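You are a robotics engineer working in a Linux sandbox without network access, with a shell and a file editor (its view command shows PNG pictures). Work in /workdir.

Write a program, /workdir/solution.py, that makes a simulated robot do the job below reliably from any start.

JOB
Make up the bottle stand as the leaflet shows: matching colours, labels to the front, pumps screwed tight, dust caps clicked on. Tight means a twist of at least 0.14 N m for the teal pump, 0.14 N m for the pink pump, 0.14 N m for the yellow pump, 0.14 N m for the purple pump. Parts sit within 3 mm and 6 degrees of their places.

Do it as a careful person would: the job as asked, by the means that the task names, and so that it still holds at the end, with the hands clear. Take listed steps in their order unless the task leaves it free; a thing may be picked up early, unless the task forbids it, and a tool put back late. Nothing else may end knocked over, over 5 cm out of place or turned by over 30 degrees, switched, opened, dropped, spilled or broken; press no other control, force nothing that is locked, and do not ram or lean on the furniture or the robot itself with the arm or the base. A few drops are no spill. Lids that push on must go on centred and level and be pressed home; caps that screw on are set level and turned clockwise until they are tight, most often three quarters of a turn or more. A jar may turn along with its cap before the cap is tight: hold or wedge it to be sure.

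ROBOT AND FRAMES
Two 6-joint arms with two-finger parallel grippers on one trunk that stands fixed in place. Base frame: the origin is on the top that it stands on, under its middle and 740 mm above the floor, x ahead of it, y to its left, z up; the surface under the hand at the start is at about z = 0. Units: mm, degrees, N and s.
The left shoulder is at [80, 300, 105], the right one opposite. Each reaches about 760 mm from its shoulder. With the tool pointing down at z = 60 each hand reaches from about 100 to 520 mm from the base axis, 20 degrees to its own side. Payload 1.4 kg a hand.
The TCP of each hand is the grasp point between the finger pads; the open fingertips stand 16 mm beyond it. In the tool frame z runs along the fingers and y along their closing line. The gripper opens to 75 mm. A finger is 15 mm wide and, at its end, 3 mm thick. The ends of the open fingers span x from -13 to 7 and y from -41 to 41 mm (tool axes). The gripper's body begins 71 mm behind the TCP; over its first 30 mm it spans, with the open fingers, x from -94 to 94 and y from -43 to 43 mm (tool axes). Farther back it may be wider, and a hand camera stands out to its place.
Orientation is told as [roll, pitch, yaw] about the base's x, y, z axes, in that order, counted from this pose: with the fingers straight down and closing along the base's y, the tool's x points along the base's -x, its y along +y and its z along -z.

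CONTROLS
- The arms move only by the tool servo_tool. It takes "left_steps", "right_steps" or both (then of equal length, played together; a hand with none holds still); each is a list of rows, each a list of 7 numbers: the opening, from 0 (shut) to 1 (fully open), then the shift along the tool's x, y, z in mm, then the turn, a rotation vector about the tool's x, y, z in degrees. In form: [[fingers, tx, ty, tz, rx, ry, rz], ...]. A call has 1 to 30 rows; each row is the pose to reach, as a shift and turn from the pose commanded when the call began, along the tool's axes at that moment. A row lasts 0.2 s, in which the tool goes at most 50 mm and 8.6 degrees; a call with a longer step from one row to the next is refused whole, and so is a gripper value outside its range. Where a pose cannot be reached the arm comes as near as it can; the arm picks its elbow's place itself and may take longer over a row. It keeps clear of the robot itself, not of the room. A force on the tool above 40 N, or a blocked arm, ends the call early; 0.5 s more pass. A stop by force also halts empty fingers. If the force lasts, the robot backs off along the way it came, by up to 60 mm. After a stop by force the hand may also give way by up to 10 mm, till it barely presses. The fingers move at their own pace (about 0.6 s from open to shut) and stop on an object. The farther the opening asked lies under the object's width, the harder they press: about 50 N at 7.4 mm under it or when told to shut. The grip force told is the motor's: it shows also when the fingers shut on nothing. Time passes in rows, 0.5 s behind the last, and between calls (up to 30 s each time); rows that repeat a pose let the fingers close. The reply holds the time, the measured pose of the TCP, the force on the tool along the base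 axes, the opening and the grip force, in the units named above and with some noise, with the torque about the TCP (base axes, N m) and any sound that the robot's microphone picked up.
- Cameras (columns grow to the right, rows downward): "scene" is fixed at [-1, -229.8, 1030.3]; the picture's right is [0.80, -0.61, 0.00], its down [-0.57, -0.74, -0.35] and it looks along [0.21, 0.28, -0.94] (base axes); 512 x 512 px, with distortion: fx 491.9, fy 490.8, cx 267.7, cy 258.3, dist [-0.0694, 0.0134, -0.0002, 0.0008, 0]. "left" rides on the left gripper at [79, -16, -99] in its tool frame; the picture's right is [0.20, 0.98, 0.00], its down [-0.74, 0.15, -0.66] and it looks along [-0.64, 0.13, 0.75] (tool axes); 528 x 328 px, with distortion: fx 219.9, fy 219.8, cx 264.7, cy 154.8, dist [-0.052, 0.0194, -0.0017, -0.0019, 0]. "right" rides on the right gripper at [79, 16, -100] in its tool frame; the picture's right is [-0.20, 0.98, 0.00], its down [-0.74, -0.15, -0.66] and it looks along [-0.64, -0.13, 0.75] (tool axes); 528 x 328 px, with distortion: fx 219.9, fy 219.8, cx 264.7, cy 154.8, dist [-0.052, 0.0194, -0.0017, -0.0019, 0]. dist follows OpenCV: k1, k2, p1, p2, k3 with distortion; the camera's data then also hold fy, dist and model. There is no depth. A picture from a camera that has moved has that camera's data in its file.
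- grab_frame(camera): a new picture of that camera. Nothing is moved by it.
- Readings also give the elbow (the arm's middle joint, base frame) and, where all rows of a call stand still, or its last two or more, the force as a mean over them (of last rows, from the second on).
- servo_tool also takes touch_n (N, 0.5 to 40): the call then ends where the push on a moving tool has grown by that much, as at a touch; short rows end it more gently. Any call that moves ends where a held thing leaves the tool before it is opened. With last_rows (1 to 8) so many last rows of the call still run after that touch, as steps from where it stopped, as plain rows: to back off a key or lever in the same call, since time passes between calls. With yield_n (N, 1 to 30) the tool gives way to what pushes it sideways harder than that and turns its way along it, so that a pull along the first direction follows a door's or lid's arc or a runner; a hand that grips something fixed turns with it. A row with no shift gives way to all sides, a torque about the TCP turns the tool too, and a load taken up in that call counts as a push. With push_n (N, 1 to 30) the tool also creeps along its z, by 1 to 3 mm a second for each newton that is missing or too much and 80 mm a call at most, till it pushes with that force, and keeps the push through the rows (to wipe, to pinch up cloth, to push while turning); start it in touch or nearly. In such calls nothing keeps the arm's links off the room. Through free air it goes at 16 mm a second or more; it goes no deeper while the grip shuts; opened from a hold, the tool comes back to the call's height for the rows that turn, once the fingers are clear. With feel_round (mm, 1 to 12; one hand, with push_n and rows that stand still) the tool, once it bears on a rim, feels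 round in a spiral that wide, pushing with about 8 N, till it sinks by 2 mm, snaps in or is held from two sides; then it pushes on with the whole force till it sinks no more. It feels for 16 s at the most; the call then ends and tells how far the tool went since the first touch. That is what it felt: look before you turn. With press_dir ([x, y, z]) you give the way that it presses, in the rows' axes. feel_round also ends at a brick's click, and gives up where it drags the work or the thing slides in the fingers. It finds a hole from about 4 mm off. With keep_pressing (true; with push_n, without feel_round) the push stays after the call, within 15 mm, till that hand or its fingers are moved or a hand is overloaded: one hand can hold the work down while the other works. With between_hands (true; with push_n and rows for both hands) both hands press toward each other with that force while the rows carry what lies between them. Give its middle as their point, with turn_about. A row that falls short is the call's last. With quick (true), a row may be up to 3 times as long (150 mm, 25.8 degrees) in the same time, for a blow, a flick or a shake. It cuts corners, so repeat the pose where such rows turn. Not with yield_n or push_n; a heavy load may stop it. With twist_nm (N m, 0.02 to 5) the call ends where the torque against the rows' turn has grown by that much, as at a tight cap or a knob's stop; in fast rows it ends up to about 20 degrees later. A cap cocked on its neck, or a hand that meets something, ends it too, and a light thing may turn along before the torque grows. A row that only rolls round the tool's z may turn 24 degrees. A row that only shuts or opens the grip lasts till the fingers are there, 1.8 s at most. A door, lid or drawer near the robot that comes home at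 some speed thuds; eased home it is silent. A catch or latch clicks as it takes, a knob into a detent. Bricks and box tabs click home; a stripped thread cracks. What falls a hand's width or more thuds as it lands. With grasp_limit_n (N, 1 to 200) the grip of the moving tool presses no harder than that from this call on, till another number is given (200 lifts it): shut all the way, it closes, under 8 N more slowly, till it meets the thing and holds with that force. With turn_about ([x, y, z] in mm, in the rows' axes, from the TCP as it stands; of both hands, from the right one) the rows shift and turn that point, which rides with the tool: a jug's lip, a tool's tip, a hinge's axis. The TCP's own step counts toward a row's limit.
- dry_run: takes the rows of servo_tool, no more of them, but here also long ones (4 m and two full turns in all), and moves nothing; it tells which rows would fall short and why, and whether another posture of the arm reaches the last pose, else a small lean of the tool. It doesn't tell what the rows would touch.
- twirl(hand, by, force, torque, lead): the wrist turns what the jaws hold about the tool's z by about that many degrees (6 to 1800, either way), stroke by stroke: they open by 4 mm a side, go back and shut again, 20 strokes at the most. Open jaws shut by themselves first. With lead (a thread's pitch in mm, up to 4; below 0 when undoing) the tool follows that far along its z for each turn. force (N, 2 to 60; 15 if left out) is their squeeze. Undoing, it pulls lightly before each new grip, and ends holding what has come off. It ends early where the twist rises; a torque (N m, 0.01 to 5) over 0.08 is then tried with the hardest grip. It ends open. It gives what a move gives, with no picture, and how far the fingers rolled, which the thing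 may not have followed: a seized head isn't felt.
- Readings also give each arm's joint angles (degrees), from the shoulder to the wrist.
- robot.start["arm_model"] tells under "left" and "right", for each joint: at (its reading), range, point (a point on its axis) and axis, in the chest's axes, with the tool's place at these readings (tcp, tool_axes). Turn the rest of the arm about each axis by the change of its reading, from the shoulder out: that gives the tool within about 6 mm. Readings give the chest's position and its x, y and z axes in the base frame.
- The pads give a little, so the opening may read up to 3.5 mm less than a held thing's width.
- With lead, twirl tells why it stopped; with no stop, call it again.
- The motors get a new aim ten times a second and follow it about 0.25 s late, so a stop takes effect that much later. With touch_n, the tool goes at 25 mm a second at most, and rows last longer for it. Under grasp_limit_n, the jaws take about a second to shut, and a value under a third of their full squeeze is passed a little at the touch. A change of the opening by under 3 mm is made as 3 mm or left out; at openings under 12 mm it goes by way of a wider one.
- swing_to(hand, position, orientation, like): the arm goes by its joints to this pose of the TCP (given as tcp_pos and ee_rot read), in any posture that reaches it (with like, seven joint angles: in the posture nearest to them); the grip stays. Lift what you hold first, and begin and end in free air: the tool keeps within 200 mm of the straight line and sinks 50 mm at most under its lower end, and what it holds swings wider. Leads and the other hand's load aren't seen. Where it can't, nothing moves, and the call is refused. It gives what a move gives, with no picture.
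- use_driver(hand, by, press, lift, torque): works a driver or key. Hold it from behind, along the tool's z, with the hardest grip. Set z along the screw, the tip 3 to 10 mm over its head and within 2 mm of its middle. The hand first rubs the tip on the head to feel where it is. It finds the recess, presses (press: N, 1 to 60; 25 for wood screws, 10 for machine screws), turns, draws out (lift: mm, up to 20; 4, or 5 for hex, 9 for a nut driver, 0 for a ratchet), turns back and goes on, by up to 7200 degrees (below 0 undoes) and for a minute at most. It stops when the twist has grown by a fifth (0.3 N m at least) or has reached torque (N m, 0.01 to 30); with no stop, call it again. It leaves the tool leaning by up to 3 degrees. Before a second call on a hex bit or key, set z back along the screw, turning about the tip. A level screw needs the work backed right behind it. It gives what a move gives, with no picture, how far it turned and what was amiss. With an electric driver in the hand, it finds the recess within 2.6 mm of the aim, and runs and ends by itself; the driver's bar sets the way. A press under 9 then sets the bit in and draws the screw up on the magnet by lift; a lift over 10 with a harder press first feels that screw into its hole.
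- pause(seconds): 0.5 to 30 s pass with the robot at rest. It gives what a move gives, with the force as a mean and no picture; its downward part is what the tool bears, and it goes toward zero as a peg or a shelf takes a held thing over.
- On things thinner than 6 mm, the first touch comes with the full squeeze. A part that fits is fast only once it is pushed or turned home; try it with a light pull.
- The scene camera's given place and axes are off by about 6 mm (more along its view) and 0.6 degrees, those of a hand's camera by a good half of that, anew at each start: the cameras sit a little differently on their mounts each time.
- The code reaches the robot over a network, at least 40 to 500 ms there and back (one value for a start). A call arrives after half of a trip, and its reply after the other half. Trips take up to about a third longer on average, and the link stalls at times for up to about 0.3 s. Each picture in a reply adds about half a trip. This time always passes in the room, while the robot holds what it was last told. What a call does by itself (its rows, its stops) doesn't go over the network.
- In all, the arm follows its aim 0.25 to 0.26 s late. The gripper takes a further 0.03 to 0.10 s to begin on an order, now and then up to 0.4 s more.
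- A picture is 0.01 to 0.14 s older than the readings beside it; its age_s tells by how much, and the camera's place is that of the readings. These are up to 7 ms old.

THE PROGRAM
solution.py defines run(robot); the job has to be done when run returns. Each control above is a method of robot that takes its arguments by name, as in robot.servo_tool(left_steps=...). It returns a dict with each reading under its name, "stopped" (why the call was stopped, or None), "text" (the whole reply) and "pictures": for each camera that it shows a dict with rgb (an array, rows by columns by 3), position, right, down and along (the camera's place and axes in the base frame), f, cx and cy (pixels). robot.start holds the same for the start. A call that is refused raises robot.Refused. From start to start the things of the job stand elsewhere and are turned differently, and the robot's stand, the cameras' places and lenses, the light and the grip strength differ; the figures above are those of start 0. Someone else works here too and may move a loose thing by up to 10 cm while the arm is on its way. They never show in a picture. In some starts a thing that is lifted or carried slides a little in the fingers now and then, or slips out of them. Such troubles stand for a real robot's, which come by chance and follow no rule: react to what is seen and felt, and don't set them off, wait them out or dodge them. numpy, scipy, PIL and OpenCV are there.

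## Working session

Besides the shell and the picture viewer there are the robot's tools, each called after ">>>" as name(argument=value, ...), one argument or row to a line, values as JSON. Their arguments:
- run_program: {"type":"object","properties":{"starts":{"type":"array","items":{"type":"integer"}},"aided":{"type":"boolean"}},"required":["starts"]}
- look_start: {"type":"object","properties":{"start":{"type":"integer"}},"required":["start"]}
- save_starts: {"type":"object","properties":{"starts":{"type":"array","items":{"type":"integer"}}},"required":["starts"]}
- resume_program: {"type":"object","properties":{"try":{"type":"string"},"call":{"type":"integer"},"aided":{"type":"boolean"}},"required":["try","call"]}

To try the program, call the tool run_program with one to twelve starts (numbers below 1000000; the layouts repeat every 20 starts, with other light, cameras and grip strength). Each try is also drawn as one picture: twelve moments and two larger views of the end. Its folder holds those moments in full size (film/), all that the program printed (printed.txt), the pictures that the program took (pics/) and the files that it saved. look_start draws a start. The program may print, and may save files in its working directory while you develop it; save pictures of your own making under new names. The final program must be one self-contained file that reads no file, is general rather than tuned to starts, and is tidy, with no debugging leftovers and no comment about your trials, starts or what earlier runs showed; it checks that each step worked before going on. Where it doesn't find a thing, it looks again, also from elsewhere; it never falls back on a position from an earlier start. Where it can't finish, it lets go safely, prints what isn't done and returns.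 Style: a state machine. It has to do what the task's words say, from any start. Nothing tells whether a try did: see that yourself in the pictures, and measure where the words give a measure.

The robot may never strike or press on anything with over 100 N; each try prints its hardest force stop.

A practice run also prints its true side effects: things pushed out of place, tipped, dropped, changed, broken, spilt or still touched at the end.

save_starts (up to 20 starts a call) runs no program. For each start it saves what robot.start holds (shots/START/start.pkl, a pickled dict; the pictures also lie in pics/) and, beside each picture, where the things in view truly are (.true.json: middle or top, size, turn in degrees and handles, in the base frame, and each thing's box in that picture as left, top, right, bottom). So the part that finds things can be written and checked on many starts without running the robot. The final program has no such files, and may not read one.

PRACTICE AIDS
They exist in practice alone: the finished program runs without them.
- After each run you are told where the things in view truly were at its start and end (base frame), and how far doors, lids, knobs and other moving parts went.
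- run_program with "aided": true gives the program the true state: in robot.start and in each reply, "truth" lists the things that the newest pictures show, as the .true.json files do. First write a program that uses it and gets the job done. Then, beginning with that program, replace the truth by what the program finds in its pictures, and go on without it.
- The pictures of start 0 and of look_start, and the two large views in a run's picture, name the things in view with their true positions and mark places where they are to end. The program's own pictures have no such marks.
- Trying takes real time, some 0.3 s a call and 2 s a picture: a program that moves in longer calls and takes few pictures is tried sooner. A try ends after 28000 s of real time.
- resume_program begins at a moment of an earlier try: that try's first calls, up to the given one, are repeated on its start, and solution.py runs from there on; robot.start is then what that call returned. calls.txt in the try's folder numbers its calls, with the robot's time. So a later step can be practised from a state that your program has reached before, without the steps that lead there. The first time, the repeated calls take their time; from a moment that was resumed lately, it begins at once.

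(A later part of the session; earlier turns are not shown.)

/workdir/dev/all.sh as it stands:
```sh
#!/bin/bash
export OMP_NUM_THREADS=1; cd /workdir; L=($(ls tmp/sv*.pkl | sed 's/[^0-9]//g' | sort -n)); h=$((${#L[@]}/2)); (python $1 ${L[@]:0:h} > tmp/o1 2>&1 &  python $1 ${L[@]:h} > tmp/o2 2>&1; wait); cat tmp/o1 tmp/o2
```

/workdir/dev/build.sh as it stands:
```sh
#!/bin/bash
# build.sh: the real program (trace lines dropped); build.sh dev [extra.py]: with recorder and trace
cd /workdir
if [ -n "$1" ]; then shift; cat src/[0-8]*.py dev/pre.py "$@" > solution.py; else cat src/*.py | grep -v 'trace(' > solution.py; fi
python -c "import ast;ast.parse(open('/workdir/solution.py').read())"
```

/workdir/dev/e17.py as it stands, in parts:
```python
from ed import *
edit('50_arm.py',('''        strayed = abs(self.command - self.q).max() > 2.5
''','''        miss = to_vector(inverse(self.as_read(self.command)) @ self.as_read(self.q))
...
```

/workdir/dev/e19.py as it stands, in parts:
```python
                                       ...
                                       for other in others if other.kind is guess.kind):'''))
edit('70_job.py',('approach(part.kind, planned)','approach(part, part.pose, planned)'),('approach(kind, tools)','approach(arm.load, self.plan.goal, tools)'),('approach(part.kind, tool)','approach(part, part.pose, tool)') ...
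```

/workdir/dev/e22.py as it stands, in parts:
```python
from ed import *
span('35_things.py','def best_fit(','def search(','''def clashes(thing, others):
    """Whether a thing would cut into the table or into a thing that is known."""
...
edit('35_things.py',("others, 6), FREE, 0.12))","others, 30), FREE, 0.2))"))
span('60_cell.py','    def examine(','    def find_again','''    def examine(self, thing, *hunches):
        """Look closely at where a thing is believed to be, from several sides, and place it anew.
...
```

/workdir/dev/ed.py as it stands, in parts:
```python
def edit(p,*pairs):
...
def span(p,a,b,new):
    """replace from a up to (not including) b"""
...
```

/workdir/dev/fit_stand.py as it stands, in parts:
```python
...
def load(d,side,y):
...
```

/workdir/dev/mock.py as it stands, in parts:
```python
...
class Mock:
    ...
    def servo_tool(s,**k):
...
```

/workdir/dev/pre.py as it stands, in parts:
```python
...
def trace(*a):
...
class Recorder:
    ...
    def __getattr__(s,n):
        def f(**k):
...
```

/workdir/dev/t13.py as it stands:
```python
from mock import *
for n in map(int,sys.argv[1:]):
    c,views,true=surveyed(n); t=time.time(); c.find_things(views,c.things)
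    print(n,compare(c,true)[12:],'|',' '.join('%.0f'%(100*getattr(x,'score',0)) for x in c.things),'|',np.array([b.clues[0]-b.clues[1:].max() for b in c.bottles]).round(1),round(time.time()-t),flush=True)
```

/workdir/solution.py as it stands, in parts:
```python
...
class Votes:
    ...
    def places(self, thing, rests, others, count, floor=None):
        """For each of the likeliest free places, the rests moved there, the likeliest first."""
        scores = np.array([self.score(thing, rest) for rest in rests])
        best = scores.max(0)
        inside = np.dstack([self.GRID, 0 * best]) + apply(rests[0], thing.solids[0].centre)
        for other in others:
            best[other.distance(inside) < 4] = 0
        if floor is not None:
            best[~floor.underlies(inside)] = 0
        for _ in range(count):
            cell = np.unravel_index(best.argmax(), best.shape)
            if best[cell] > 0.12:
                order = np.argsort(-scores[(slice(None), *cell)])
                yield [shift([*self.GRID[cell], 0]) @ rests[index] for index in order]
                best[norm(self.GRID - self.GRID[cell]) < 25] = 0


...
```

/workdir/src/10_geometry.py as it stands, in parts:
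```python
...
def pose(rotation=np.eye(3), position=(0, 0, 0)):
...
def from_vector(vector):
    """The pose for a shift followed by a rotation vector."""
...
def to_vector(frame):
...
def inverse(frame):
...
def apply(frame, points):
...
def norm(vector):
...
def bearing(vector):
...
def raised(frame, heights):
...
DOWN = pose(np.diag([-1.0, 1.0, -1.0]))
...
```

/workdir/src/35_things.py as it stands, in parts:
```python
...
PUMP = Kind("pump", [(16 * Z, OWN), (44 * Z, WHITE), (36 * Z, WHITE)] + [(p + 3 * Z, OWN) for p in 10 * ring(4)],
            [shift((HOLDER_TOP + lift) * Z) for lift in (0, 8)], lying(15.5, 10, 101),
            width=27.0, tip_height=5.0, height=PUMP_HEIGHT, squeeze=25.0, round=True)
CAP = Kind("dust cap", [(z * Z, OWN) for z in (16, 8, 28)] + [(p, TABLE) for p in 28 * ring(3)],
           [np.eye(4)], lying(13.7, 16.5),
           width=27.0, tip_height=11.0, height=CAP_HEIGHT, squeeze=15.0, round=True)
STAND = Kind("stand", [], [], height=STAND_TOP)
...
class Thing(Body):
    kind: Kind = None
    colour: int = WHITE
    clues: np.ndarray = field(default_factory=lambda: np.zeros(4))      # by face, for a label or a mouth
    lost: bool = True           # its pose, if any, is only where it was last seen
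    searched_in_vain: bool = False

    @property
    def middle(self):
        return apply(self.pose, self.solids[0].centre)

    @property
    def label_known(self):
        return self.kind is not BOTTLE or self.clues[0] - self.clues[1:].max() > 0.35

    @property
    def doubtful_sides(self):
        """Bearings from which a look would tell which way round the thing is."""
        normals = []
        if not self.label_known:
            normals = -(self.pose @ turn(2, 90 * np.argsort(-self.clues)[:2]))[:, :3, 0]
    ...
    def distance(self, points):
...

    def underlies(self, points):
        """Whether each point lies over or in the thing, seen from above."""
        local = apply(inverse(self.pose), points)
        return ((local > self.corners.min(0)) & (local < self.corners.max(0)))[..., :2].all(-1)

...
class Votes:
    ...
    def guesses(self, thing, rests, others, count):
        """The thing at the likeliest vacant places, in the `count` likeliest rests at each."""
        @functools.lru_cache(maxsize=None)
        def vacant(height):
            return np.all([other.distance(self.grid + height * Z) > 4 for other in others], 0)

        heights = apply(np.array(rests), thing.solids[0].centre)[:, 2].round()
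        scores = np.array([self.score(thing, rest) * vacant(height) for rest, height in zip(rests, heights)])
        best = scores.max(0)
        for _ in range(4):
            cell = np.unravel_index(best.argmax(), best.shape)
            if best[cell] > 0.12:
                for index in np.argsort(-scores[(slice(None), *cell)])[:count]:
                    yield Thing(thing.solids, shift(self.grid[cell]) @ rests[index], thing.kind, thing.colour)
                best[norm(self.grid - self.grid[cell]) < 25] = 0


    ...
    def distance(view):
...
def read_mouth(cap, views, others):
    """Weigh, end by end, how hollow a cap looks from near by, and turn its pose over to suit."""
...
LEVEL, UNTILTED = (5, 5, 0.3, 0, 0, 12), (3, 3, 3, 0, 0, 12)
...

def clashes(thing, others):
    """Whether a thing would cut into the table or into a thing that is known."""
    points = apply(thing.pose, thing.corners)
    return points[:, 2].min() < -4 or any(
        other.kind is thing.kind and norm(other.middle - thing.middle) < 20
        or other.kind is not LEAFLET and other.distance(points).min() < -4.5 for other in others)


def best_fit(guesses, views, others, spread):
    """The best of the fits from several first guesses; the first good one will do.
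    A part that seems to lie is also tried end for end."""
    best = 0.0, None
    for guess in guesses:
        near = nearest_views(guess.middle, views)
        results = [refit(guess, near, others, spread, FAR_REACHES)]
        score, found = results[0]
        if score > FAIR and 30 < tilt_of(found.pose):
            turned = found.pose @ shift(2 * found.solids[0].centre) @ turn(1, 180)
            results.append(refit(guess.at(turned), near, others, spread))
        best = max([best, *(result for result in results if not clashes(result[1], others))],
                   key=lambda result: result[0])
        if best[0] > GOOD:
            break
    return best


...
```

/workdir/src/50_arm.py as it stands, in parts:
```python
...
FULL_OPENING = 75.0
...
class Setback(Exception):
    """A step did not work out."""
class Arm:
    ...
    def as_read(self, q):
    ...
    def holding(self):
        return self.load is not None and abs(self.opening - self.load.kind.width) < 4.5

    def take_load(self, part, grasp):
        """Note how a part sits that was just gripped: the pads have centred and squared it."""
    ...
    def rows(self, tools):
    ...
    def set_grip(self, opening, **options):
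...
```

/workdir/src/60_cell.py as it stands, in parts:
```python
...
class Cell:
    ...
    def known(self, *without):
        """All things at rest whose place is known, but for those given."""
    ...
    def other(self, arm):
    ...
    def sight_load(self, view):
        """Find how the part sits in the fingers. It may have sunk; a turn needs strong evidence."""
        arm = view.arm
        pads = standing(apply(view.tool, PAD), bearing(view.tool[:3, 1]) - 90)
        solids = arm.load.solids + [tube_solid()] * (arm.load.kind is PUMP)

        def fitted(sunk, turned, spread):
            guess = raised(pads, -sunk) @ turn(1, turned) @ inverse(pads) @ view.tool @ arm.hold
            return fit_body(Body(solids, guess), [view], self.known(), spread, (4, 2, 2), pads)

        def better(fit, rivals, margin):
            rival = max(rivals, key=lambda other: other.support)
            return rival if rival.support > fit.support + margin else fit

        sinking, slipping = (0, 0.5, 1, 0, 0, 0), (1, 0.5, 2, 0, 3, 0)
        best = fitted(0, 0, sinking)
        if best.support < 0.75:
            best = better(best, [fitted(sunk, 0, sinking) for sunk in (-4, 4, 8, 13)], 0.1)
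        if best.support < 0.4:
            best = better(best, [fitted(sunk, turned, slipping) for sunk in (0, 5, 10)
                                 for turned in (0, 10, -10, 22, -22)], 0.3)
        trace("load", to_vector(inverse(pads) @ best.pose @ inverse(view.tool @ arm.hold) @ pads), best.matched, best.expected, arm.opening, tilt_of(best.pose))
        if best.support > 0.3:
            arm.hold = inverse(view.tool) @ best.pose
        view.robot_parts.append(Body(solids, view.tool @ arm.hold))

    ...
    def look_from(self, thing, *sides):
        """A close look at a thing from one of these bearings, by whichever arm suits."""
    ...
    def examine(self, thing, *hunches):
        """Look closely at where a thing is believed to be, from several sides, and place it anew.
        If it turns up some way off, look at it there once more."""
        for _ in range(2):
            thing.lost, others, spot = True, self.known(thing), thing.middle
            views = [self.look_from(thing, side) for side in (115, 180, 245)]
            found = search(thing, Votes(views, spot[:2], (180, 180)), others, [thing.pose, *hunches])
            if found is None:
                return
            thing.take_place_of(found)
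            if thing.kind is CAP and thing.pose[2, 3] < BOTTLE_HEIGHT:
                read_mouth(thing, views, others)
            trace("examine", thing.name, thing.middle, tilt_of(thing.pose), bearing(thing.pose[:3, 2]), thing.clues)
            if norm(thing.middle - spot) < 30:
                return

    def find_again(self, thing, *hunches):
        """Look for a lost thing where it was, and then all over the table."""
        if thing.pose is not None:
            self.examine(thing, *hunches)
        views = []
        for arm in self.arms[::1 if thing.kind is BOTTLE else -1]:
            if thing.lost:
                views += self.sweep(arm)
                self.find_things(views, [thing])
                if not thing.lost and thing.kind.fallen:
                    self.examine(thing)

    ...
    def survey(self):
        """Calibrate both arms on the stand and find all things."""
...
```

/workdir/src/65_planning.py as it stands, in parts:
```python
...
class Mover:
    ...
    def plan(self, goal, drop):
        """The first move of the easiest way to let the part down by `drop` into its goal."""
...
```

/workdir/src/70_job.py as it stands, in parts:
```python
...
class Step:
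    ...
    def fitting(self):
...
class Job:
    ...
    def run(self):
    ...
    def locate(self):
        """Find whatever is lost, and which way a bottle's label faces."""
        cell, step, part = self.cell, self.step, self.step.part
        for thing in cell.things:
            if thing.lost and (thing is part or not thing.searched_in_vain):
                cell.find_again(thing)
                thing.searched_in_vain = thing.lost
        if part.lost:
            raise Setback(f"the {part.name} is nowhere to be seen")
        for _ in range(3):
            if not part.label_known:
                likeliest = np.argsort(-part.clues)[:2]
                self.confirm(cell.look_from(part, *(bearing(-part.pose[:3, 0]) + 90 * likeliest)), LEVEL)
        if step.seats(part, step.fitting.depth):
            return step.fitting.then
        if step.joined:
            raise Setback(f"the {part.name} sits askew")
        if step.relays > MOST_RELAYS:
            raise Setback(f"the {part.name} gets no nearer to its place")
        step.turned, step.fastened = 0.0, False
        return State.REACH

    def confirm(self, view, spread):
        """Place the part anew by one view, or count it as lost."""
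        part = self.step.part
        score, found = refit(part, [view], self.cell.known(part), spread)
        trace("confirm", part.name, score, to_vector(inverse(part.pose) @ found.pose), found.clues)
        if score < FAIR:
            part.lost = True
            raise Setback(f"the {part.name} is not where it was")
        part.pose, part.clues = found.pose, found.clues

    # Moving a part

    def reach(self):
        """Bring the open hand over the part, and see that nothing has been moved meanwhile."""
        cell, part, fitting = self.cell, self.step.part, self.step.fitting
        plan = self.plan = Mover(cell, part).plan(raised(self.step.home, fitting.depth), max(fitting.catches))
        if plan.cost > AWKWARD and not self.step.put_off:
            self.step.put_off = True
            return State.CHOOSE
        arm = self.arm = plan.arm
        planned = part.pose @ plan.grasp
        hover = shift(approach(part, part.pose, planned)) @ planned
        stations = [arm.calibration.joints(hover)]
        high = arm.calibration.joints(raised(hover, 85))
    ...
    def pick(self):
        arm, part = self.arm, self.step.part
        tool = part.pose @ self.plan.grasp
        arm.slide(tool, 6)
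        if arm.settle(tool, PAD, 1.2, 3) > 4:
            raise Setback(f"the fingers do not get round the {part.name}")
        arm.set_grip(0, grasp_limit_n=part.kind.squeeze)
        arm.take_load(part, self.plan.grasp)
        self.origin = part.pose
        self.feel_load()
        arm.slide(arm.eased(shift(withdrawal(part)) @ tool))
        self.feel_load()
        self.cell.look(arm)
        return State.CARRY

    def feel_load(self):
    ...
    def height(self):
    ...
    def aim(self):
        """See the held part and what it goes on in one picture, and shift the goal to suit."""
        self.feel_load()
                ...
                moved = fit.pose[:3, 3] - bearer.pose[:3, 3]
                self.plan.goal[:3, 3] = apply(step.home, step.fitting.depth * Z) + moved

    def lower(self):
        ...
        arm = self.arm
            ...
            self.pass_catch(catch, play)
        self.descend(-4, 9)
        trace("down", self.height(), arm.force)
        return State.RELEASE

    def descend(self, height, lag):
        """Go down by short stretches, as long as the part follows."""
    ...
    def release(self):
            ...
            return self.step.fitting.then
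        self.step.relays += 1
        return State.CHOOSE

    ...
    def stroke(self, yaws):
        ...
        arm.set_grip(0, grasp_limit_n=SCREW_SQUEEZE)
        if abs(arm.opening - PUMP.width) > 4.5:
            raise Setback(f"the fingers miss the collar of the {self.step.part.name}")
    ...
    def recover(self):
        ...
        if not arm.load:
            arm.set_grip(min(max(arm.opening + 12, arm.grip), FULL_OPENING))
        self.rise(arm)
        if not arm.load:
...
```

View /workdir/tmp/a.png

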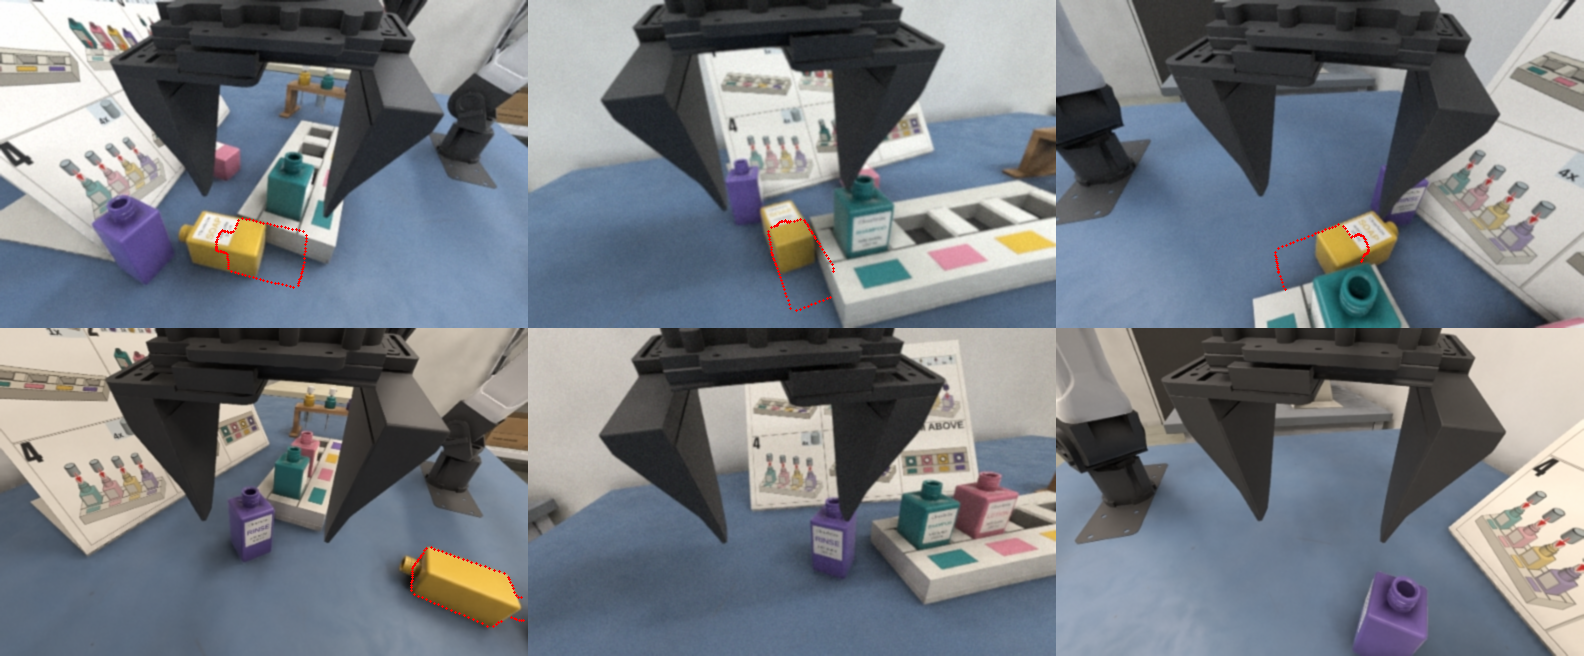

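```bash
cd /workdir/dev; cat > e23.py <<'E'
from ed import *
span('35_things.py','def clashes(','def best_fit(','''def clashes(thing, others):
    """Whether a thing would cut into the table, the stand or a known thing of its own colour."""
    return apply(thing.pose, thing.corners)[:, 2].min() < -4 or any(
        thing.cuts_into(other) for other in others if other.kind is STAND or other.colour == thing.colour)


''')
edit('35_things.py',('''    def underlies(''','''    def cuts_into(self, other):
        return other.distance(apply(self.pose, self.corners)).min() < -4.5 or (
            other.kind is self.kind and norm(other.middle - self.middle) < 20)

    def underlies('''))
edit('60_cell.py',
('''            trace("examine"''','''            for other in others:
                other.lost = thing.cuts_into(other)
            trace("examine"'''),
("for sunk in (-4, 4, 8, 13)], 0.1)","for sunk in (-4, 4, 8, 13, 18, 24)], 0.13)"),
('''        if thing.pose is not None:
            self.examine(thing, *hunches)
''','''        if thing.pose is not None:
            self.examine(thing, *hunches)
'''))
edit('50_arm.py',
('''        return self.load is not None and abs(self.opening - self.load.kind.width) < 4.5
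''','''        """Whether the load is in the fingers, if only by a narrower part that it has slid to."""
        return self.load is not None and 10 < self.opening < self.load.kind.width + 4.5

    def spans(self, kind):
        return abs(self.opening - kind.width) < 4.5
'''))
edit('70_job.py',
('''    @property
    def ready(self):''','''    @property
    def set_on(self):
        return raised(self.home, self.fitting.depth)

    @property
    def ready(self):'''),
('''        """Find whatever is lost, and which way a bottle's label faces."""''','''        """Find whatever is lost, and which way round the part is."""'''),
('''                cell.find_again(thing)
''','''                cell.find_again(thing, *[step.set_on] * (thing is part))
'''),
('''            if not part.label_known:
                likeliest = np.argsort(-part.clues)[:2]
                self.confirm(cell.look_from(part, *(bearing(-part.pose[:3, 0]) + 90 * likeliest)), LEVEL)
''','''            if part.doubtful_sides:
                self.confirm(cell.look_from(part, *part.doubtful_sides), LEVEL)
'''),
('''        part.pose, part.clues = found.pose, found.clues
''','''        part.pose, part.clues = found.pose, found.clues
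        if part.kind is CAP:
            read_mouth(part, [view], self.cell.known(part))
'''),
("plan(raised(self.step.home, fitting.depth), max","plan(self.step.set_on, max"),
("apply(step.home, step.fitting.depth * Z) + moved","step.set_on[:3, 3] + moved"),
('''        arm.take_load(part, self.plan.grasp)
        self.origin = part.pose
        self.feel_load()
''','''        if not arm.spans(part.kind):
            part.lost = True
            raise Setback(f"the fingers miss the {part.name}")
        arm.take_load(part, self.plan.grasp)
        self.origin = part.pose
'''),
("if abs(arm.opening - PUMP.width) > 4.5:","if not arm.spans(PUMP):"),
('''        self.descend(-4, 9)
        trace("down", self.height(), arm.force)
''','''        for _ in range(4):
            self.descend(-4, 9 if self.plan.final else 16)
            trace("down", self.height(), arm.force)
            if self.height() > -2.7:
                break
            arm.hold = inverse(arm.tool) @ raised(arm.tool @ arm.hold, -self.height())
'''),
('''        self.step.relays += 1
''','''        self.step.relays, part.lost = self.step.relays + 1, part.kind.round
'''),
('''            arm.set_grip(min(max(arm.opening + 12, arm.grip), FULL_OPENING))
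''','''            arm.set_grip(min(max(arm.opening + 12, arm.grip), FULL_OPENING))
'''))
E
python e23.py; cd ..; dev/all.sh dev/t37.py | cut -c1-250
```

```text
0 (392,238,t90)NONE0 gap17 | (356,-162,t100)NONE0 gap51 | (342,-390,t90)r38/53:5 3
1 (219,201,t90)l8/8:12>l38/53:7 | (226,178,t100)l19/83:10 | (235,-82,t179)l30/38:15>l38/53:5 61
2 (353,389,t90)l0/0:16>l38/53:10>l8/8:0 | (383,-67,t100)NONE0 gap51 | (182,108,t179)l30/38:16>l38/53:5 62
3 (375,138,t90)l38/53:11>r8/8:1 | (201,-106,t100)l4/4:12>r41/60:6 | (134,-306,t179)NONE0 gap14 35
4 (170,-15,t90)r38/53:15>l23/23:2 | (301,-270,t100)NONE0 gap26 | (264,-442,t179)r30/38:15>l38/53:5 46
5 (258,257,t90)l0/0:16>l38/53:10>l8/8:0 | (202,-55,t100)l4/4:12>l41/60:6 | (328,-198,t90)NONE0 gap37 48
6 (92,55,t90)l45/45:27>l38/53:10>l0/0:0 | (249,-292,t100)NONE0 gap18 | (231,-115,t179)l30/38:15>l38/53:5 64
7 (386,390,t90)l8/8:16>l38/53:10>l0/0:1 | (222,98,t100)l41/60:15 | (403,218,t179)l30/38:17>l38/53:5 71
8 (237,108,t90)l30/60:9 | (300,-358,t100)NONE0 gap51 | (214,-499,t179)r30/39:17>l33/60:7 58
9 (100,403,t90)l23/23:13>l45/45:5 | (307,120,t100)l19/19:15>l41/60:7 | (227,234,t90)NONE0 gap25 30
10 (462,299,t90)l15/15:12>l38/53:6 | (198,-11,t100)r41/60:9 | (302,-58,t179)NONE0 gap16 23
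11 (425,67,t90)l30/60:8 | (225,-269,t100)r24/19:15>r41/60:6 | (324,-383,t90)NONE0 gap53 28
12 (258,187,t90)NONE0 gap28 | (275,-179,t100)NONE0 gap50 | (126,-299,t90)NONE0 gap100 3
13 (414,-405,t90)r0/0:15>l38/53:10>r8/8:1 | (234,-520,t100)NONE0 gap50 | (250,-594,t90)NONE0 gap52 34
14 (441,345,t90)l8/8:20>l45/45:15>l15/15:1 | (282,-86,t100)r30/27:16>l34/68:7 | (387,-120,t179)l30/38:16>l38/53:5 58
15 (385,207,t90)l8/8:16>l38/53:10>r8/8:1 | (196,-138,t100)r15/4:13>l41/60:7 | (296,-288,t179)r38/32:16>l38/53:5 71
16 (317,84,t90)l15/15:17>l38/53:10>r0/0:1 | (173,-226,t100)r24/83:11 | (318,-490,t90)r38/53:5 45
17 (239,105,t90)l38/53:13>l23/23:2 | (208,-257,t100)NONE0 gap51 | (297,-359,t90)NONE0 gap53 18
18 (344,-6,t90)r38/53:12>r15/15:2 | (217,-446,t100)NONE0 gap30 | (152,-280,t90)r8/83:12 34
19 (261,252,t90)l8/8:16>l38/53:10>l8/8:0 | (391,-81,t100)r4/4:12>l41/60:6 | (302,-216,t179)NONE0 gap50 48
```

```bash
cd /workdir; dev/all.sh dev/t15.py | cut -c1-200; dev/all.sh dev/t13.py | sed 's/| 0 0 0.*0 |/|/' | cut -c1-150
```

```text
0 | ~ 0r38:3(4) | |
1 | ~ 0l30:3(4) | ~ 0r45:4(11) |
2 | | |
3 ~ 3l38:5(40) | | |
4 | | |
5 | | |
6 | | ~ 3r23:4(8) |
7 | | ~ 2r38:3(10) |
8 ~ 3l0:6(21)> | | |
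9 | | |
10 | ~ 0l38:3(4) | ~ 0r45:4(12) |
11 ~ 0l8:4(40) | | |
12 | | ~ 2r30:4(9) |
13 | | |
14 | | ~ 3r23:5(6) |
15 | | |
16 | | |
17 | | |
18 | | |
19 | ~ 0r38:3(4) | |
0 0 3/-0 1/-2 1/-1 1/-0 1/0 1 2 1 1 1/-0 1 0 2 1 | [2.6 3.  0.3 0.2] 15
1 0 3/0 1/1 1/0 1/0 0/-1 1 2 0 2 2/0 2 1 1 2 | [6.7 0.1 0.4 6.4] 16
2 0 3/-0 1/0 0/-0 1/0 1/0 1 1 2 0 0/0 1 1 2 2 | [6.7 0.3 0.5 0. ] 17
3  7/1 1/-1 0/1 0/-1 2/-1 1 1 1 1 0/-0 1 1 2 1 | [5.9 2.9 0.2 6. ] 16
4  2/-0 1/0 1/-0 1/-90 1/1 1 1 1 1 0/-0 1 1 1 1 | [0.9 0.  0.  3.3] 18
5  4/0 1/-1 0/0 0/-0 0/1 1 2 1 1 1/-0 1 1 1 2 | [6.8 0.3 2.9 4.4] 16
6  1/0 0/1 0/-0 1/1 1/-2 1 1 1 9 1/-1 1 2 2 2 | [0.8 0.2 0.8 3.3] 15
7  3/-0 1/0 1/1 1/1 1/-1 1 1 1 1 0/-0 1 1 2 1 | [4.7 1.4 4.4 5.1] 15
8  2/-0 1/-1 1/1 1/1 1/1 1 2 0 2 1/0 0 1 1 3 | [2.1 1.6 1.5 4.9] 16
9 0 2/-0 0/0 1/0 1/-0 0/2 1 2 1 2 1/0 1 1 1 2 | [7.9 0.6 4.1 3.8] 16
10  2/0 1/0 1/0 1/0 1/-0 0 2 1 1 0/-0 1 1 2 2 | [5.5 1.8 2.2 7. ] 16
11  4/-0 1/-90 1/-0 1/0 0/-1 0 2 0 1 1/0 2 1 2 2 | [0.  0.9 2.9 4.2] 16
12 0 8/0 1/-1 0/-0 1/1 1/-0 0 1 0 1 1/0 0 1 1 1 | [7.4 1.8 0.1 2.8] 15
13  1/-0 1/-2 0/0 1/0 1/1 2 2 1 2 2/0 1 1 1 2 | [3.2 0.  1.9 6.4] 18
14  2/-0 1/0 0/0 1/-0 1/-0 1 3 1 2 2/-0 2 1 1 3 | [3.8 0.8 0.5 4.6] 17
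15 0 2/-0 1/-0 0/0 1/0 1/0 1 2 1 1 1/-0 2 1 2 2 | [6.6 0.3 1.2 3.7] 16
16 0 3/-0 1/0 0/-0 0/-1 1/-0 1 1 1 1 0/0 1 1 1 1 | [0.7 2.  0.9 4.7] 16
17 0 5/-0 0/-1 0/1 0/-1 0/-0 1 1 1 1 1/-0 1 1 1 1 | [3.6 1.7 1.9 0.8] 14
18 0 2/1 1/0 1/1 1/-0 0/-1 0 1 1 1 1/0 1 0 2 1 | [1.9 0.  0.8 5.6] 15
19  3/0 1/-89 1/-0 0/0 0/-89 0 2 1 1 0/0 1 1 1 2 | [0.  0.8 0.8 0. ] 18
40 0 4/-0 1/-2 1/-1 1/-0 1/1 1 2 1 1 1/-0 1 0 1 1 | [2.6 2.6 0.3 0. ] 18
41 0 3/1 0/2 1/0 1/-0 0/-1 1 2 1 2 2/0 1 1 1 2 | [6.5 0.  0.4 6.8] 16
46  1/1 1/1 0/0 1/1 0/-1 1 1 1 9 1/-0 2 2 1 2 | [0.8 0.3 0.3 4.5] 16
48  1/-0 1/-0 0/1 1/-0 1/1 1 2 1 1 1/0 2 0 1 4 | [2.  1.6 1.3 5.4] 15
50  2/0 1/0 1/0 1/0 1/0 0 1 1 1 0/-0 1 1 2 2 | [5.5 1.5 2.1 6.3] 16
54 0 2/-0 1/-0 0/0 1/0 1/-1 1 2 1 1 2/-0 1 1 1 3 | [3.9 0.8 0.5 4.9] 15
```

```bash
cd /workdir; cat > dev/drop.py <<'E'
# dev only: lets parts fall, to practise the recovery
def main(robot):
    job=Job(robot); rng=np.random.default_rng(int(np.asarray(robot.start['pictures']['left']['rgb']).sum())); raw=robot.r
    k2=sorted(rng.choice(4,2,replace=False)); survey=job.survey; todo=[]
    def short():
        r=survey(); job.steps=job.steps[:4]+[job.steps[4+k] for k in k2]+[job.steps[8+k] for k in k2]
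        todo.extend(s.part for s in (job.steps[rng.integers(4)],job.steps[4+rng.integers(2)],*job.steps[6:])); return r
    job.survey=short
    def servo(**k):
        arm=job.arm; key=arm.side+'_steps'; part=arm.load; st=[f.name for f in traceback.extract_stack()]
        if part in todo and key in k and 'carry' in st:
            todo.remove(part); n=rng.integers(max(1,len(k[key])-4)); rows=[list(r) for r in k[key][:n+3]]; rows+=[list(rows[-1]) for _ in range(2)]
            for r in rows[n:]: r[0]=(part.kind.width+14)/75
            C=arm.as_read(arm.command)@from_vector(rows[-1][1:]); r=Recorder.__getattr__(robot,'servo_tool')(**{key:rows})
            T=pose(Rotation.from_euler('xyz',r[arm.side+'_ee_rot'],degrees=True).as_matrix(),r[arm.side+'_tcp_pos'])@DOWN
            if not r['stopped']: raw.servo_tool(**{key:[[rows[-1][0],*to_vector(inverse(C)@T).tolist()]]})
            r['stopped']='DROP '+part.name; return r
        return Recorder.__getattr__(robot,'servo_tool')(**k)
    robot.servo_tool=servo; job.run()
E
dev/build.sh dev dev/drop.py; cat dev/msg.sh
```

```text
#!/bin/bash
# msg.sh PREFIX: compact messages of the runs
for d in /workdir/runs/$1*; do echo -n "$(basename $d): "; grep '##' $d/trace.txt | sed -E 's/ ## / /; s/ the / /g; s/dust //g; s/; commanded pose.*//' | awk '{k=$0; sub(/^[0-9]+ /,"",k); if(k==l){n++}else{if(n)printf " x%d",n+1; printf " | %s",substr($0,1,110); n=0}; l=k} END{print ""}' | cut -c1-${2:-700}; done
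```

>>> run_program(
  starts=[70,71,72,73,74,75,76,77],
  aided=true,
)

```text
start 70: the program ran to its end; ended at 1641 s after 878 calls; force stops 0; side effects: none; picture: runs/025_start70/film.png
truly, at the start (base frame, mm): teal refill bottle middle [358.0, 428.0, 43.0], turned -97.0 degrees; pink refill bottle middle [257.0, 332.0, 43.0], turned -106.0 degrees; yellow refill bottle middle [154.0, 360.0, 43.0], turned 90.0 degrees; purple refill bottle middle [424.0, 300.0, 43.0], turned -100.0 degrees; teal pump middle [349.0, -142.0, 69.0], turned -102.0 degrees; dust cap middle [179.0, -267.0, 17.0], turned -90.0 degrees; pink pump middle [242.0, -119.0, 69.0], turned -102.0 degrees; dust cap middle [272.0, -314.0, 17.0], turned -82.0 degrees; yellow pump middle [403.0, -153.0, 69.0], turned -102.0 degrees; dust cap middle [357.0, -245.0, 17.0], turned 5.0 degrees; purple pump middle [295.0, -130.0, 69.0], turned -102.0 degrees; dust cap middle [379.0, -338.0, 17.0], turned -102.0 degrees; pump holder middle [322.0, -136.0, 38.0], turned -12.0 degrees; bottle stand leaflet middle [588.0, 193.0, 133.0], turned -93.0 degrees; bottle stand middle [312.0, 100.0, 17.0], turned -90.0 degrees
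truly, at the end (base frame, mm): pink refill bottle middle [321.0, 134.0, 55.0], turned -90.0 degrees; yellow refill bottle middle [320.0, 66.0, 55.0], turned -92.0 degrees; purple refill bottle middle [320.0, -2.0, 55.0], turned -91.0 degrees; teal pump middle [349.0, -142.0, 69.0], turned -102.0 degrees; dust cap middle [179.0, -267.0, 17.0], turned -90.0 degrees; pink pump middle [384.0, -124.0, 13.0], turned 91.0 degrees; dust cap middle [272.0, -314.0, 17.0], turned -82.0 degrees; yellow pump middle [320.0, 66.0, 75.0], turned -60.0 degrees; dust cap middle [357.0, -245.0, 17.0], turned 5.0 degrees; purple pump middle [295.0, -130.0, 69.0], turned -102.0 degrees; pump holder middle [322.0, -136.0, 38.0], turned -12.0 degrees; bottle stand middle [313.0, 100.0, 17.0], turned -90.0 degrees; bottle stand leaflet middle [588.0, 193.0, 133.0], turned -93.0 degrees
187 carry: the left arm was stopped (DROP purple bottle)
292 carry: the left arm was stopped (DROP pink pump)
312 reach: no grasp takes the pink pump to its place
407 reach: no grasp takes the pink pump to its place

start 71: the program ran to its end; ended at 2119 s after 1150 calls; force stops 0; side effects: none; picture: runs/025_start71/film.png
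truly, at the start (base frame, mm): teal refill bottle middle [404.0, 203.0, 43.0], turned 133.0 degrees; pink refill bottle middle [159.0, 85.0, 43.0], turned -21.0 degrees; yellow refill bottle middle [247.0, 207.0, 43.0], turned -114.0 degrees; purple refill bottle middle [370.0, 117.0, 43.0], turned -78.0 degrees; teal pump middle [313.0, -339.0, 69.0], turned -95.0 degrees; dust cap middle [264.0, -429.0, 17.0], turned 50.0 degrees; pink pump middle [203.0, -330.0, 69.0], turned -95.0 degrees; yellow pump middle [368.0, -343.0, 69.0], turned -95.0 degrees; dust cap middle [390.0, -468.0, 17.0], turned -120.0 degrees; purple pump middle [258.0, -334.0, 69.0], turned -95.0 degrees; dust cap middle [252.0, -539.0, 17.0], turned -122.0 degrees; pump holder middle [286.0, -336.0, 38.0], turned -5.0 degrees; bottle stand leaflet middle [559.0, -213.0, 133.0], turned -86.0 degrees; bottle stand middle [312.0, -100.0, 17.0], turned -90.0 degrees
truly, at the end (base frame, mm): teal refill bottle middle [320.0, 2.0, 55.0], turned -91.0 degrees; pink refill bottle middle [320.0, -66.0, 55.0], turned -89.0 degrees; yellow refill bottle middle [320.0, -133.0, 55.0], turned -90.0 degrees; purple refill bottle middle [320.0, -202.0, 55.0], turned -90.0 degrees; teal pump middle [320.0, 2.0, 75.0], turned -47.0 degrees; dust cap middle [264.0, -429.0, 17.0], turned 50.0 degrees; pink pump middle [203.0, -330.0, 69.0], turned -95.0 degrees; dust cap middle [130.0, 253.0, 14.0], turned -58.0 degrees; yellow pump middle [320.0, -133.0, 75.0], turned -76.0 degrees; dust cap middle [320.0, 2.0, 118.0], turned -50.0 degrees; purple pump middle [258.0, -334.0, 69.0], turned -95.0 degrees; dust cap middle [252.0, -539.0, 17.0], turned -122.0 degrees; pump holder middle [286.0, -336.0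, 38.0], turned -5.0 degrees; bottle stand middle [313.0, -100.0, 17.0], turned -90.0 degrees; bottle stand leaflet middle [584.0, -188.0, 133.0], turned -86.0 degrees
160 carry: the right arm was stopped (DROP yellow bottle)
179 reach: no grasp takes the yellow bottle to its place
187 reach: the purple bottle is not where it was
459 carry: the right arm was stopped (DROP yellow pump)

start 72: the program ran to its end; ended at 3118 s after 1504 calls; force stops 0; side effects: none; picture: runs/025_start72/film.png
truly, at the start (base frame, mm): teal refill bottle middle [452.0, 273.0, 43.0], turned -106.0 degrees; pink refill bottle middle [201.0, 169.0, 43.0], turned -142.0 degrees; yellow refill bottle middle [239.0, 282.0, 43.0], turned -98.0 degrees; purple refill bottle middle [313.0, 194.0, 43.0], turned -94.0 degrees; teal pump middle [342.0, -216.0, 69.0], turned -93.0 degrees; dust cap middle [153.0, -300.0, 17.0], turned -160.0 degrees; pink pump middle [233.0, -210.0, 69.0], turned -93.0 degrees; dust cap middle [136.0, -420.0, 17.0], turned -68.0 degrees; yellow pump middle [397.0, -219.0, 69.0], turned -93.0 degrees; dust cap middle [352.0, -301.0, 17.0], turned -59.0 degrees; purple pump middle [287.0, -213.0, 69.0], turned -93.0 degrees; pump holder middle [315.0, -214.0, 38.0], turned -3.0 degrees; bottle stand middle [312.0, 0.0, 17.0], turned -90.0 degrees; bottle stand leaflet middle [602.0, -7.0, 133.0], turned -94.0 degrees
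truly, at the end (base frame, mm): teal refill bottle middle [320.0, 102.0, 55.0], turned -90.0 degrees; pink refill bottle middle [320.0, 33.0, 55.0], turned -90.0 degrees; yellow refill bottle middle [320.0, -33.0, 55.0], turned -90.0 degrees; purple refill bottle middle [321.0, -102.0, 55.0], turned -90.0 degrees; teal pump middle [320.0, 102.0, 75.0], turned 120.0 degrees; dust cap middle [153.0, -300.0, 17.0], turned -160.0 degrees; pink pump middle [233.0, -210.0, 69.0], turned -93.0 degrees; dust cap middle [246.0, -452.0, 13.0], turned -30.0 degrees; yellow pump middle [320.0, -33.0, 75.0], turned -65.0 degrees; dust cap middle [309.0, 182.0, 13.0], turned 2.0 degrees; purple pump middle [287.0, -213.0, 69.0], turned -93.0 degrees; dust cap middle [261.0, -420.0, 17.0], turned 26.0 degrees; pump holder middle [315.0, -214.0, 38.0], turned -3.0 degrees; bottle stand middle [313.0, 0.0, 17.0], turned -90.0 degrees
125 carry: the left arm was stopped (DROP teal bottle)
199 locate: the teal bottle is nowhere to be seen
337 lower: the teal bottle does not go all the way down
348 lower: the teal bottle does not go all the way down

start 73: the program ran to its end; ended at 3077 s after 1712 calls; force stops 0; side effects: none; picture: runs/025_start73/film.png
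truly, at the start (base frame, mm): teal refill bottle middle [449.0, -67.0, 43.0], turned -53.0 degrees; pink refill bottle middle [122.0, -149.0, 43.0], turned -82.0 degrees; yellow refill bottle middle [163.0, -62.0, 43.0], turned -136.0 degrees; purple refill bottle middle [433.0, -186.0, 43.0], turned -106.0 degrees; teal pump middle [283.0, -540.0, 69.0], turned -103.0 degrees; dust cap middle [240.0, -640.0, 17.0], turned -85.0 degrees; pink pump middle [176.0, -516.0, 69.0], turned -103.0 degrees; dust cap middle [259.0, -693.0, 17.0], turned -103.0 degrees; yellow pump middle [337.0, -552.0, 69.0], turned -103.0 degrees; dust cap middle [420.0, -608.0, 17.0], turned -178.0 degrees; purple pump middle [229.0, -528.0, 69.0], turned -103.0 degrees; dust cap middle [412.0, -715.0, 17.0], turned -67.0 degrees; bottle stand middle [312.0, -300.0, 17.0], turned -90.0 degrees; bottle stand leaflet middle [620.0, -284.0, 133.0], turned -83.0 degrees; pump holder middle [256.0, -534.0, 38.0], turned -13.0 degrees
truly, at the end (base frame, mm): teal refill bottle middle [320.0, -198.0, 55.0], turned -91.0 degrees; pink refill bottle middle [320.0, -265.0, 55.0], turned -90.0 degrees; yellow refill bottle middle [320.0, -334.0, 55.0], turned -89.0 degrees; purple refill bottle middle [320.0, -402.0, 55.0], turned -90.0 degrees; teal pump middle [320.0, -198.0, 75.0], turned -55.0 degrees; dust cap middle [233.0, -634.0, 17.0], turned -83.0 degrees; pink pump middle [320.0, -265.0, 75.0], turned -59.0 degrees; dust cap middle [397.0, -744.0, 13.0], turned -6.0 degrees; yellow pump middle [337.0, -552.0, 69.0], turned -103.0 degrees; dust cap middle [420.0, -608.0, 17.0], turned -178.0 degrees; purple pump middle [229.0, -528.0, 69.0], turned -103.0 degrees; dust cap middle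 [412.0, -715.0, 17.0], turned -67.0 degrees; pump holder middle [256.0, -534.0, 38.0], turned -13.0 degrees; bottle stand middle [313.0, -300.0, 17.0], turned -90.0 degrees; bottle stand leaflet middle [620.0, -284.0, 133.0], turned -83.0 degrees
191 carry: the right arm was stopped (DROP teal bottle)
325 carry: the right arm was stopped (DROP teal pump)
589 locate: the dust cap is nowhere to be seen
656 locate: the dust cap is nowhere to be seen

start 74: the program ran to its end; ended at 1215 s after 683 calls; force stops 0; side effects: none; picture: runs/025_start74/film.png
truly, at the start (base frame, mm): teal refill bottle middle [345.0, 417.0, 43.0], turned -108.0 degrees; pink refill bottle middle [207.0, 231.0, 43.0], turned 149.0 degrees; yellow refill bottle middle [204.0, 398.0, 43.0], turned -51.0 degrees; purple refill bottle middle [358.0, 326.0, 43.0], turned -133.0 degrees; teal pump middle [293.0, -166.0, 69.0], turned -88.0 degrees; dust cap middle [138.0, -266.0, 17.0], turned -77.0 degrees; pink pump middle [183.0, -169.0, 69.0], turned -88.0 degrees; dust cap middle [380.0, -309.0, 17.0], turned -7.0 degrees; yellow pump middle [348.0, -164.0, 69.0], turned -88.0 degrees; dust cap middle [449.0, -116.0, 17.0], turned -116.0 degrees; purple pump middle [238.0, -167.0, 69.0], turned -88.0 degrees; pump holder middle [266.0, -166.0, 38.0], turned 2.0 degrees; bottle stand middle [312.0, 100.0, 17.0], turned -90.0 degrees; bottle stand leaflet middle [607.0, 129.0, 133.0], turned -97.0 degrees
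truly, at the end (base frame, mm): teal refill bottle middle [320.0, 202.0, 55.0], turned -90.0 degrees; pink refill bottle middle [320.0, 133.0, 55.0], turned -90.0 degrees; yellow refill bottle middle [320.0, 66.0, 55.0], turned -90.0 degrees; purple refill bottle middle [320.0, -2.0, 55.0], turned -90.0 degrees; teal pump middle [293.0, -166.0, 69.0], turned -88.0 degrees; dust cap middle [138.0, -266.0, 17.0], turned -77.0 degrees; pink pump middle [315.0, -140.0, 14.0], turned -49.0 degrees; dust cap middle [320.0, 66.0, 118.0], turned 150.0 degrees; yellow pump middle [320.0, 66.0, 75.0], turned -56.0 degrees; dust cap middle [449.0, -116.0, 17.0], turned -116.0 degrees; purple pump middle [238.0, -167.0, 69.0], turned -88.0 degrees; dust cap middle [253.0, -301.0, 17.0], turned -121.0 degrees; pump holder middle [266.0, -166.0, 38.0], turned 2.0 degrees; bottle stand middle [313.0, 100.0, 17.0], turned -90.0 degrees
201 carry: the left arm was stopped (DROP purple bottle)
206 locate: the stand has been moved
249 locate: the stand has been moved
301 lower: the purple bottle does not go all the way down

start 75: the program ran to its end; ended at 2023 s after 1126 calls; force stops 0; side effects: none; picture: runs/025_start75/film.png
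truly, at the start (base frame, mm): teal refill bottle middle [376.0, 303.0, 43.0], turned -71.0 degrees; pink refill bottle middle [129.0, 103.0, 43.0], turned -71.0 degrees; yellow refill bottle middle [169.0, 229.0, 43.0], turned 1.0 degrees; purple refill bottle middle [355.0, 208.0, 43.0], turned -97.0 degrees; teal pump middle [306.0, -206.0, 69.0], turned -90.0 degrees; dust cap middle [169.0, -295.0, 17.0], turned -84.0 degrees; pink pump middle [196.0, -205.0, 69.0], turned -90.0 degrees; dust cap middle [227.0, -328.0, 17.0], turned -78.0 degrees; yellow pump middle [361.0, -206.0, 69.0], turned -90.0 degrees; dust cap middle [335.0, -354.0, 17.0], turned -66.0 degrees; purple pump middle [251.0, -206.0, 69.0], turned -90.0 degrees; dust cap middle [463.0, -392.0, 17.0], turned -117.0 degrees; pump holder middle [278.0, -206.0, 38.0], turned 0.0 degrees; bottle stand leaflet middle [571.0, -31.0, 133.0], turned -79.0 degrees; bottle stand middle [312.0, 0.0, 17.0], turned -90.0 degrees
truly, at the end (base frame, mm): teal refill bottle middle [320.0, 102.0, 55.0], turned -90.0 degrees; pink refill bottle middle [320.0, 34.0, 55.0], turned -90.0 degrees; yellow refill bottle middle [320.0, -34.0, 55.0], turned -91.0 degrees; purple refill bottle middle [320.0, -102.0, 55.0], turned -91.0 degrees; teal pump middle [356.0, 1.0, 53.0], turned -102.0 degrees; dust cap middle [320.0, -34.0, 118.0], turned -168.0 degrees; pink pump middle [196.0, -205.0, 69.0], turned -90.0 degrees; dust cap middle [227.0, -329.0, 17.0], turned -79.0 degrees; yellow pump middle [320.0, -34.0, 75.0], turned -61.0 degrees; dust cap middle [335.0, -354.0, 17.0], turned -66.0 degrees; purple pump middle [251.0, -206.0, 69.0], turned -90.0 degrees; dust cap middle [463.0, -392.0, 17.0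], turned -117.0 degrees; pump holder middle [278.0, -206.0, 38.0], turned 0.0 degrees; bottle stand middle [312.0, 0.0, 17.0], turned -90.0 degrees
177 carry: the left arm was stopped (DROP yellow bottle)
315 carry: the right arm was stopped (DROP teal pump)
561 reach: the teal pump is not where it was
644 locate: the teal pump is nowhere to be seen

start 76: the program ran to its end; ended at 1179 s after 614 calls; force stops 0; side effects: none; picture: runs/025_start76/film.png
truly, at the start (base frame, mm): teal refill bottle middle [401.0, 191.0, 43.0], turned 169.0 degrees; pink refill bottle middle [212.0, 61.0, 43.0], turned -97.0 degrees; yellow refill bottle middle [204.0, 186.0, 43.0], turned -120.0 degrees; purple refill bottle middle [389.0, 105.0, 43.0], turned -80.0 degrees; teal pump middle [340.0, -349.0, 69.0], turned -97.0 degrees; dust cap middle [102.0, -429.0, 17.0], turned -25.0 degrees; pink pump middle [231.0, -336.0, 69.0], turned -97.0 degrees; yellow pump middle [395.0, -355.0, 69.0], turned -97.0 degrees; dust cap middle [360.0, -447.0, 17.0], turned 158.0 degrees; purple pump middle [286.0, -342.0, 69.0], turned -97.0 degrees; dust cap middle [299.0, -545.0, 17.0], turned -109.0 degrees; pump holder middle [313.0, -346.0, 38.0], turned -7.0 degrees; bottle stand middle [312.0, -100.0, 17.0], turned -90.0 degrees; bottle stand leaflet middle [605.0, -57.0, 133.0], turned -77.0 degrees
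truly, at the end (base frame, mm): teal refill bottle middle [320.0, 2.0, 55.0], turned -90.0 degrees; pink refill bottle middle [320.0, -66.0, 55.0], turned -90.0 degrees; yellow refill bottle middle [320.0, -134.0, 55.0], turned -91.0 degrees; purple refill bottle middle [320.0, -202.0, 55.0], turned -90.0 degrees; teal pump middle [380.0, 6.0, 19.0], turned 23.0 degrees; dust cap middle [102.0, -429.0, 17.0], turned -25.0 degrees; pink pump middle [231.0, -336.0, 69.0], turned -97.0 degrees; dust cap middle [320.0, -134.0, 118.0], turned -109.0 degrees; yellow pump middle [320.0, -134.0, 75.0], turned -51.0 degrees; dust cap middle [360.0, -447.0, 17.0], turned 158.0 degrees; purple pump middle [286.0, -342.0, 69.0], turned -97.0 degrees; dust cap middle [299.0, -545.0, 17.0], turned -109.0 degrees; pump holder middle [313.0, -346.0, 38.0], turned -7.0 degrees; bottle stand middle [313.0, -100.0, 17.0], turned -90.0 degrees
127 carry: the left arm was stopped (DROP teal bottle)
231 lower: the purple bottle does not go all the way down
242 lower: the purple bottle does not go all the way down
321 reach: the teal bottle is not where it was

start 77: the program ran to its end; ended at 2982 s after 1286 calls; force stops 0; side effects: none; picture: runs/025_start77/film.png
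truly, at the start (base frame, mm): teal refill bottle middle [343.0, 248.0, 43.0], turned -90.0 degrees; pink refill bottle middle [212.0, 99.0, 43.0], turned -83.0 degrees; yellow refill bottle middle [230.0, 217.0, 43.0], turned -129.0 degrees; purple refill bottle middle [302.0, 92.0, 43.0], turned 65.0 degrees; teal pump middle [324.0, -343.0, 69.0], turned -92.0 degrees; dust cap middle [183.0, -467.0, 17.0], turned 48.0 degrees; pink pump middle [214.0, -339.0, 69.0], turned -92.0 degrees; dust cap middle [251.0, -511.0, 17.0], turned -57.0 degrees; yellow pump middle [379.0, -345.0, 69.0], turned -92.0 degrees; dust cap middle [245.0, -461.0, 17.0], turned -85.0 degrees; purple pump middle [269.0, -341.0, 69.0], turned -92.0 degrees; dust cap middle [346.0, -548.0, 17.0], turned -76.0 degrees; pump holder middle [296.0, -342.0, 38.0], turned -2.0 degrees; bottle stand middle [312.0, -100.0, 17.0], turned -90.0 degrees; bottle stand leaflet middle [620.0, -50.0, 133.0], turned -79.0 degrees
truly, at the end (base frame, mm): teal refill bottle middle [320.0, 2.0, 55.0], turned -90.0 degrees; pink refill bottle middle [321.0, -66.0, 55.0], turned -90.0 degrees; yellow refill bottle middle [320.0, -133.0, 55.0], turned -90.0 degrees; purple refill bottle middle [320.0, -202.0, 55.0], turned -90.0 degrees; teal pump middle [324.0, -343.0, 69.0], turned -92.0 degrees; dust cap middle [183.0, -467.0, 17.0], turned 48.0 degrees; pink pump middle [356.0, -375.0, 14.0], turned 152.0 degrees; dust cap middle [251.0, -511.0, 17.0], turned -57.0 degrees; yellow pump middle [320.0, -133.0, 75.0], turned -62.0 degrees; dust cap middle [142.0, -19.0, 14.0], turned -26.0 degrees; purple pump middle [269.0, -341.0, 69.0], turned -92.0 degrees; dust cap middle [346.0, -548.0, 17.0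], turned -76.0 degrees; pump holder middle [296.0, -342.0, 38.0], turned -2.0 degrees; bottle stand middle [313.0, -100.0, 17.0], turned -90.0 degrees
152 carry: the right arm was stopped (DROP pink bottle)
312 lower: the pink bottle does not go all the way down
349 lower: the pink bottle does not go all the way down
382 carry: the right arm was stopped (DROP pink pump)
```

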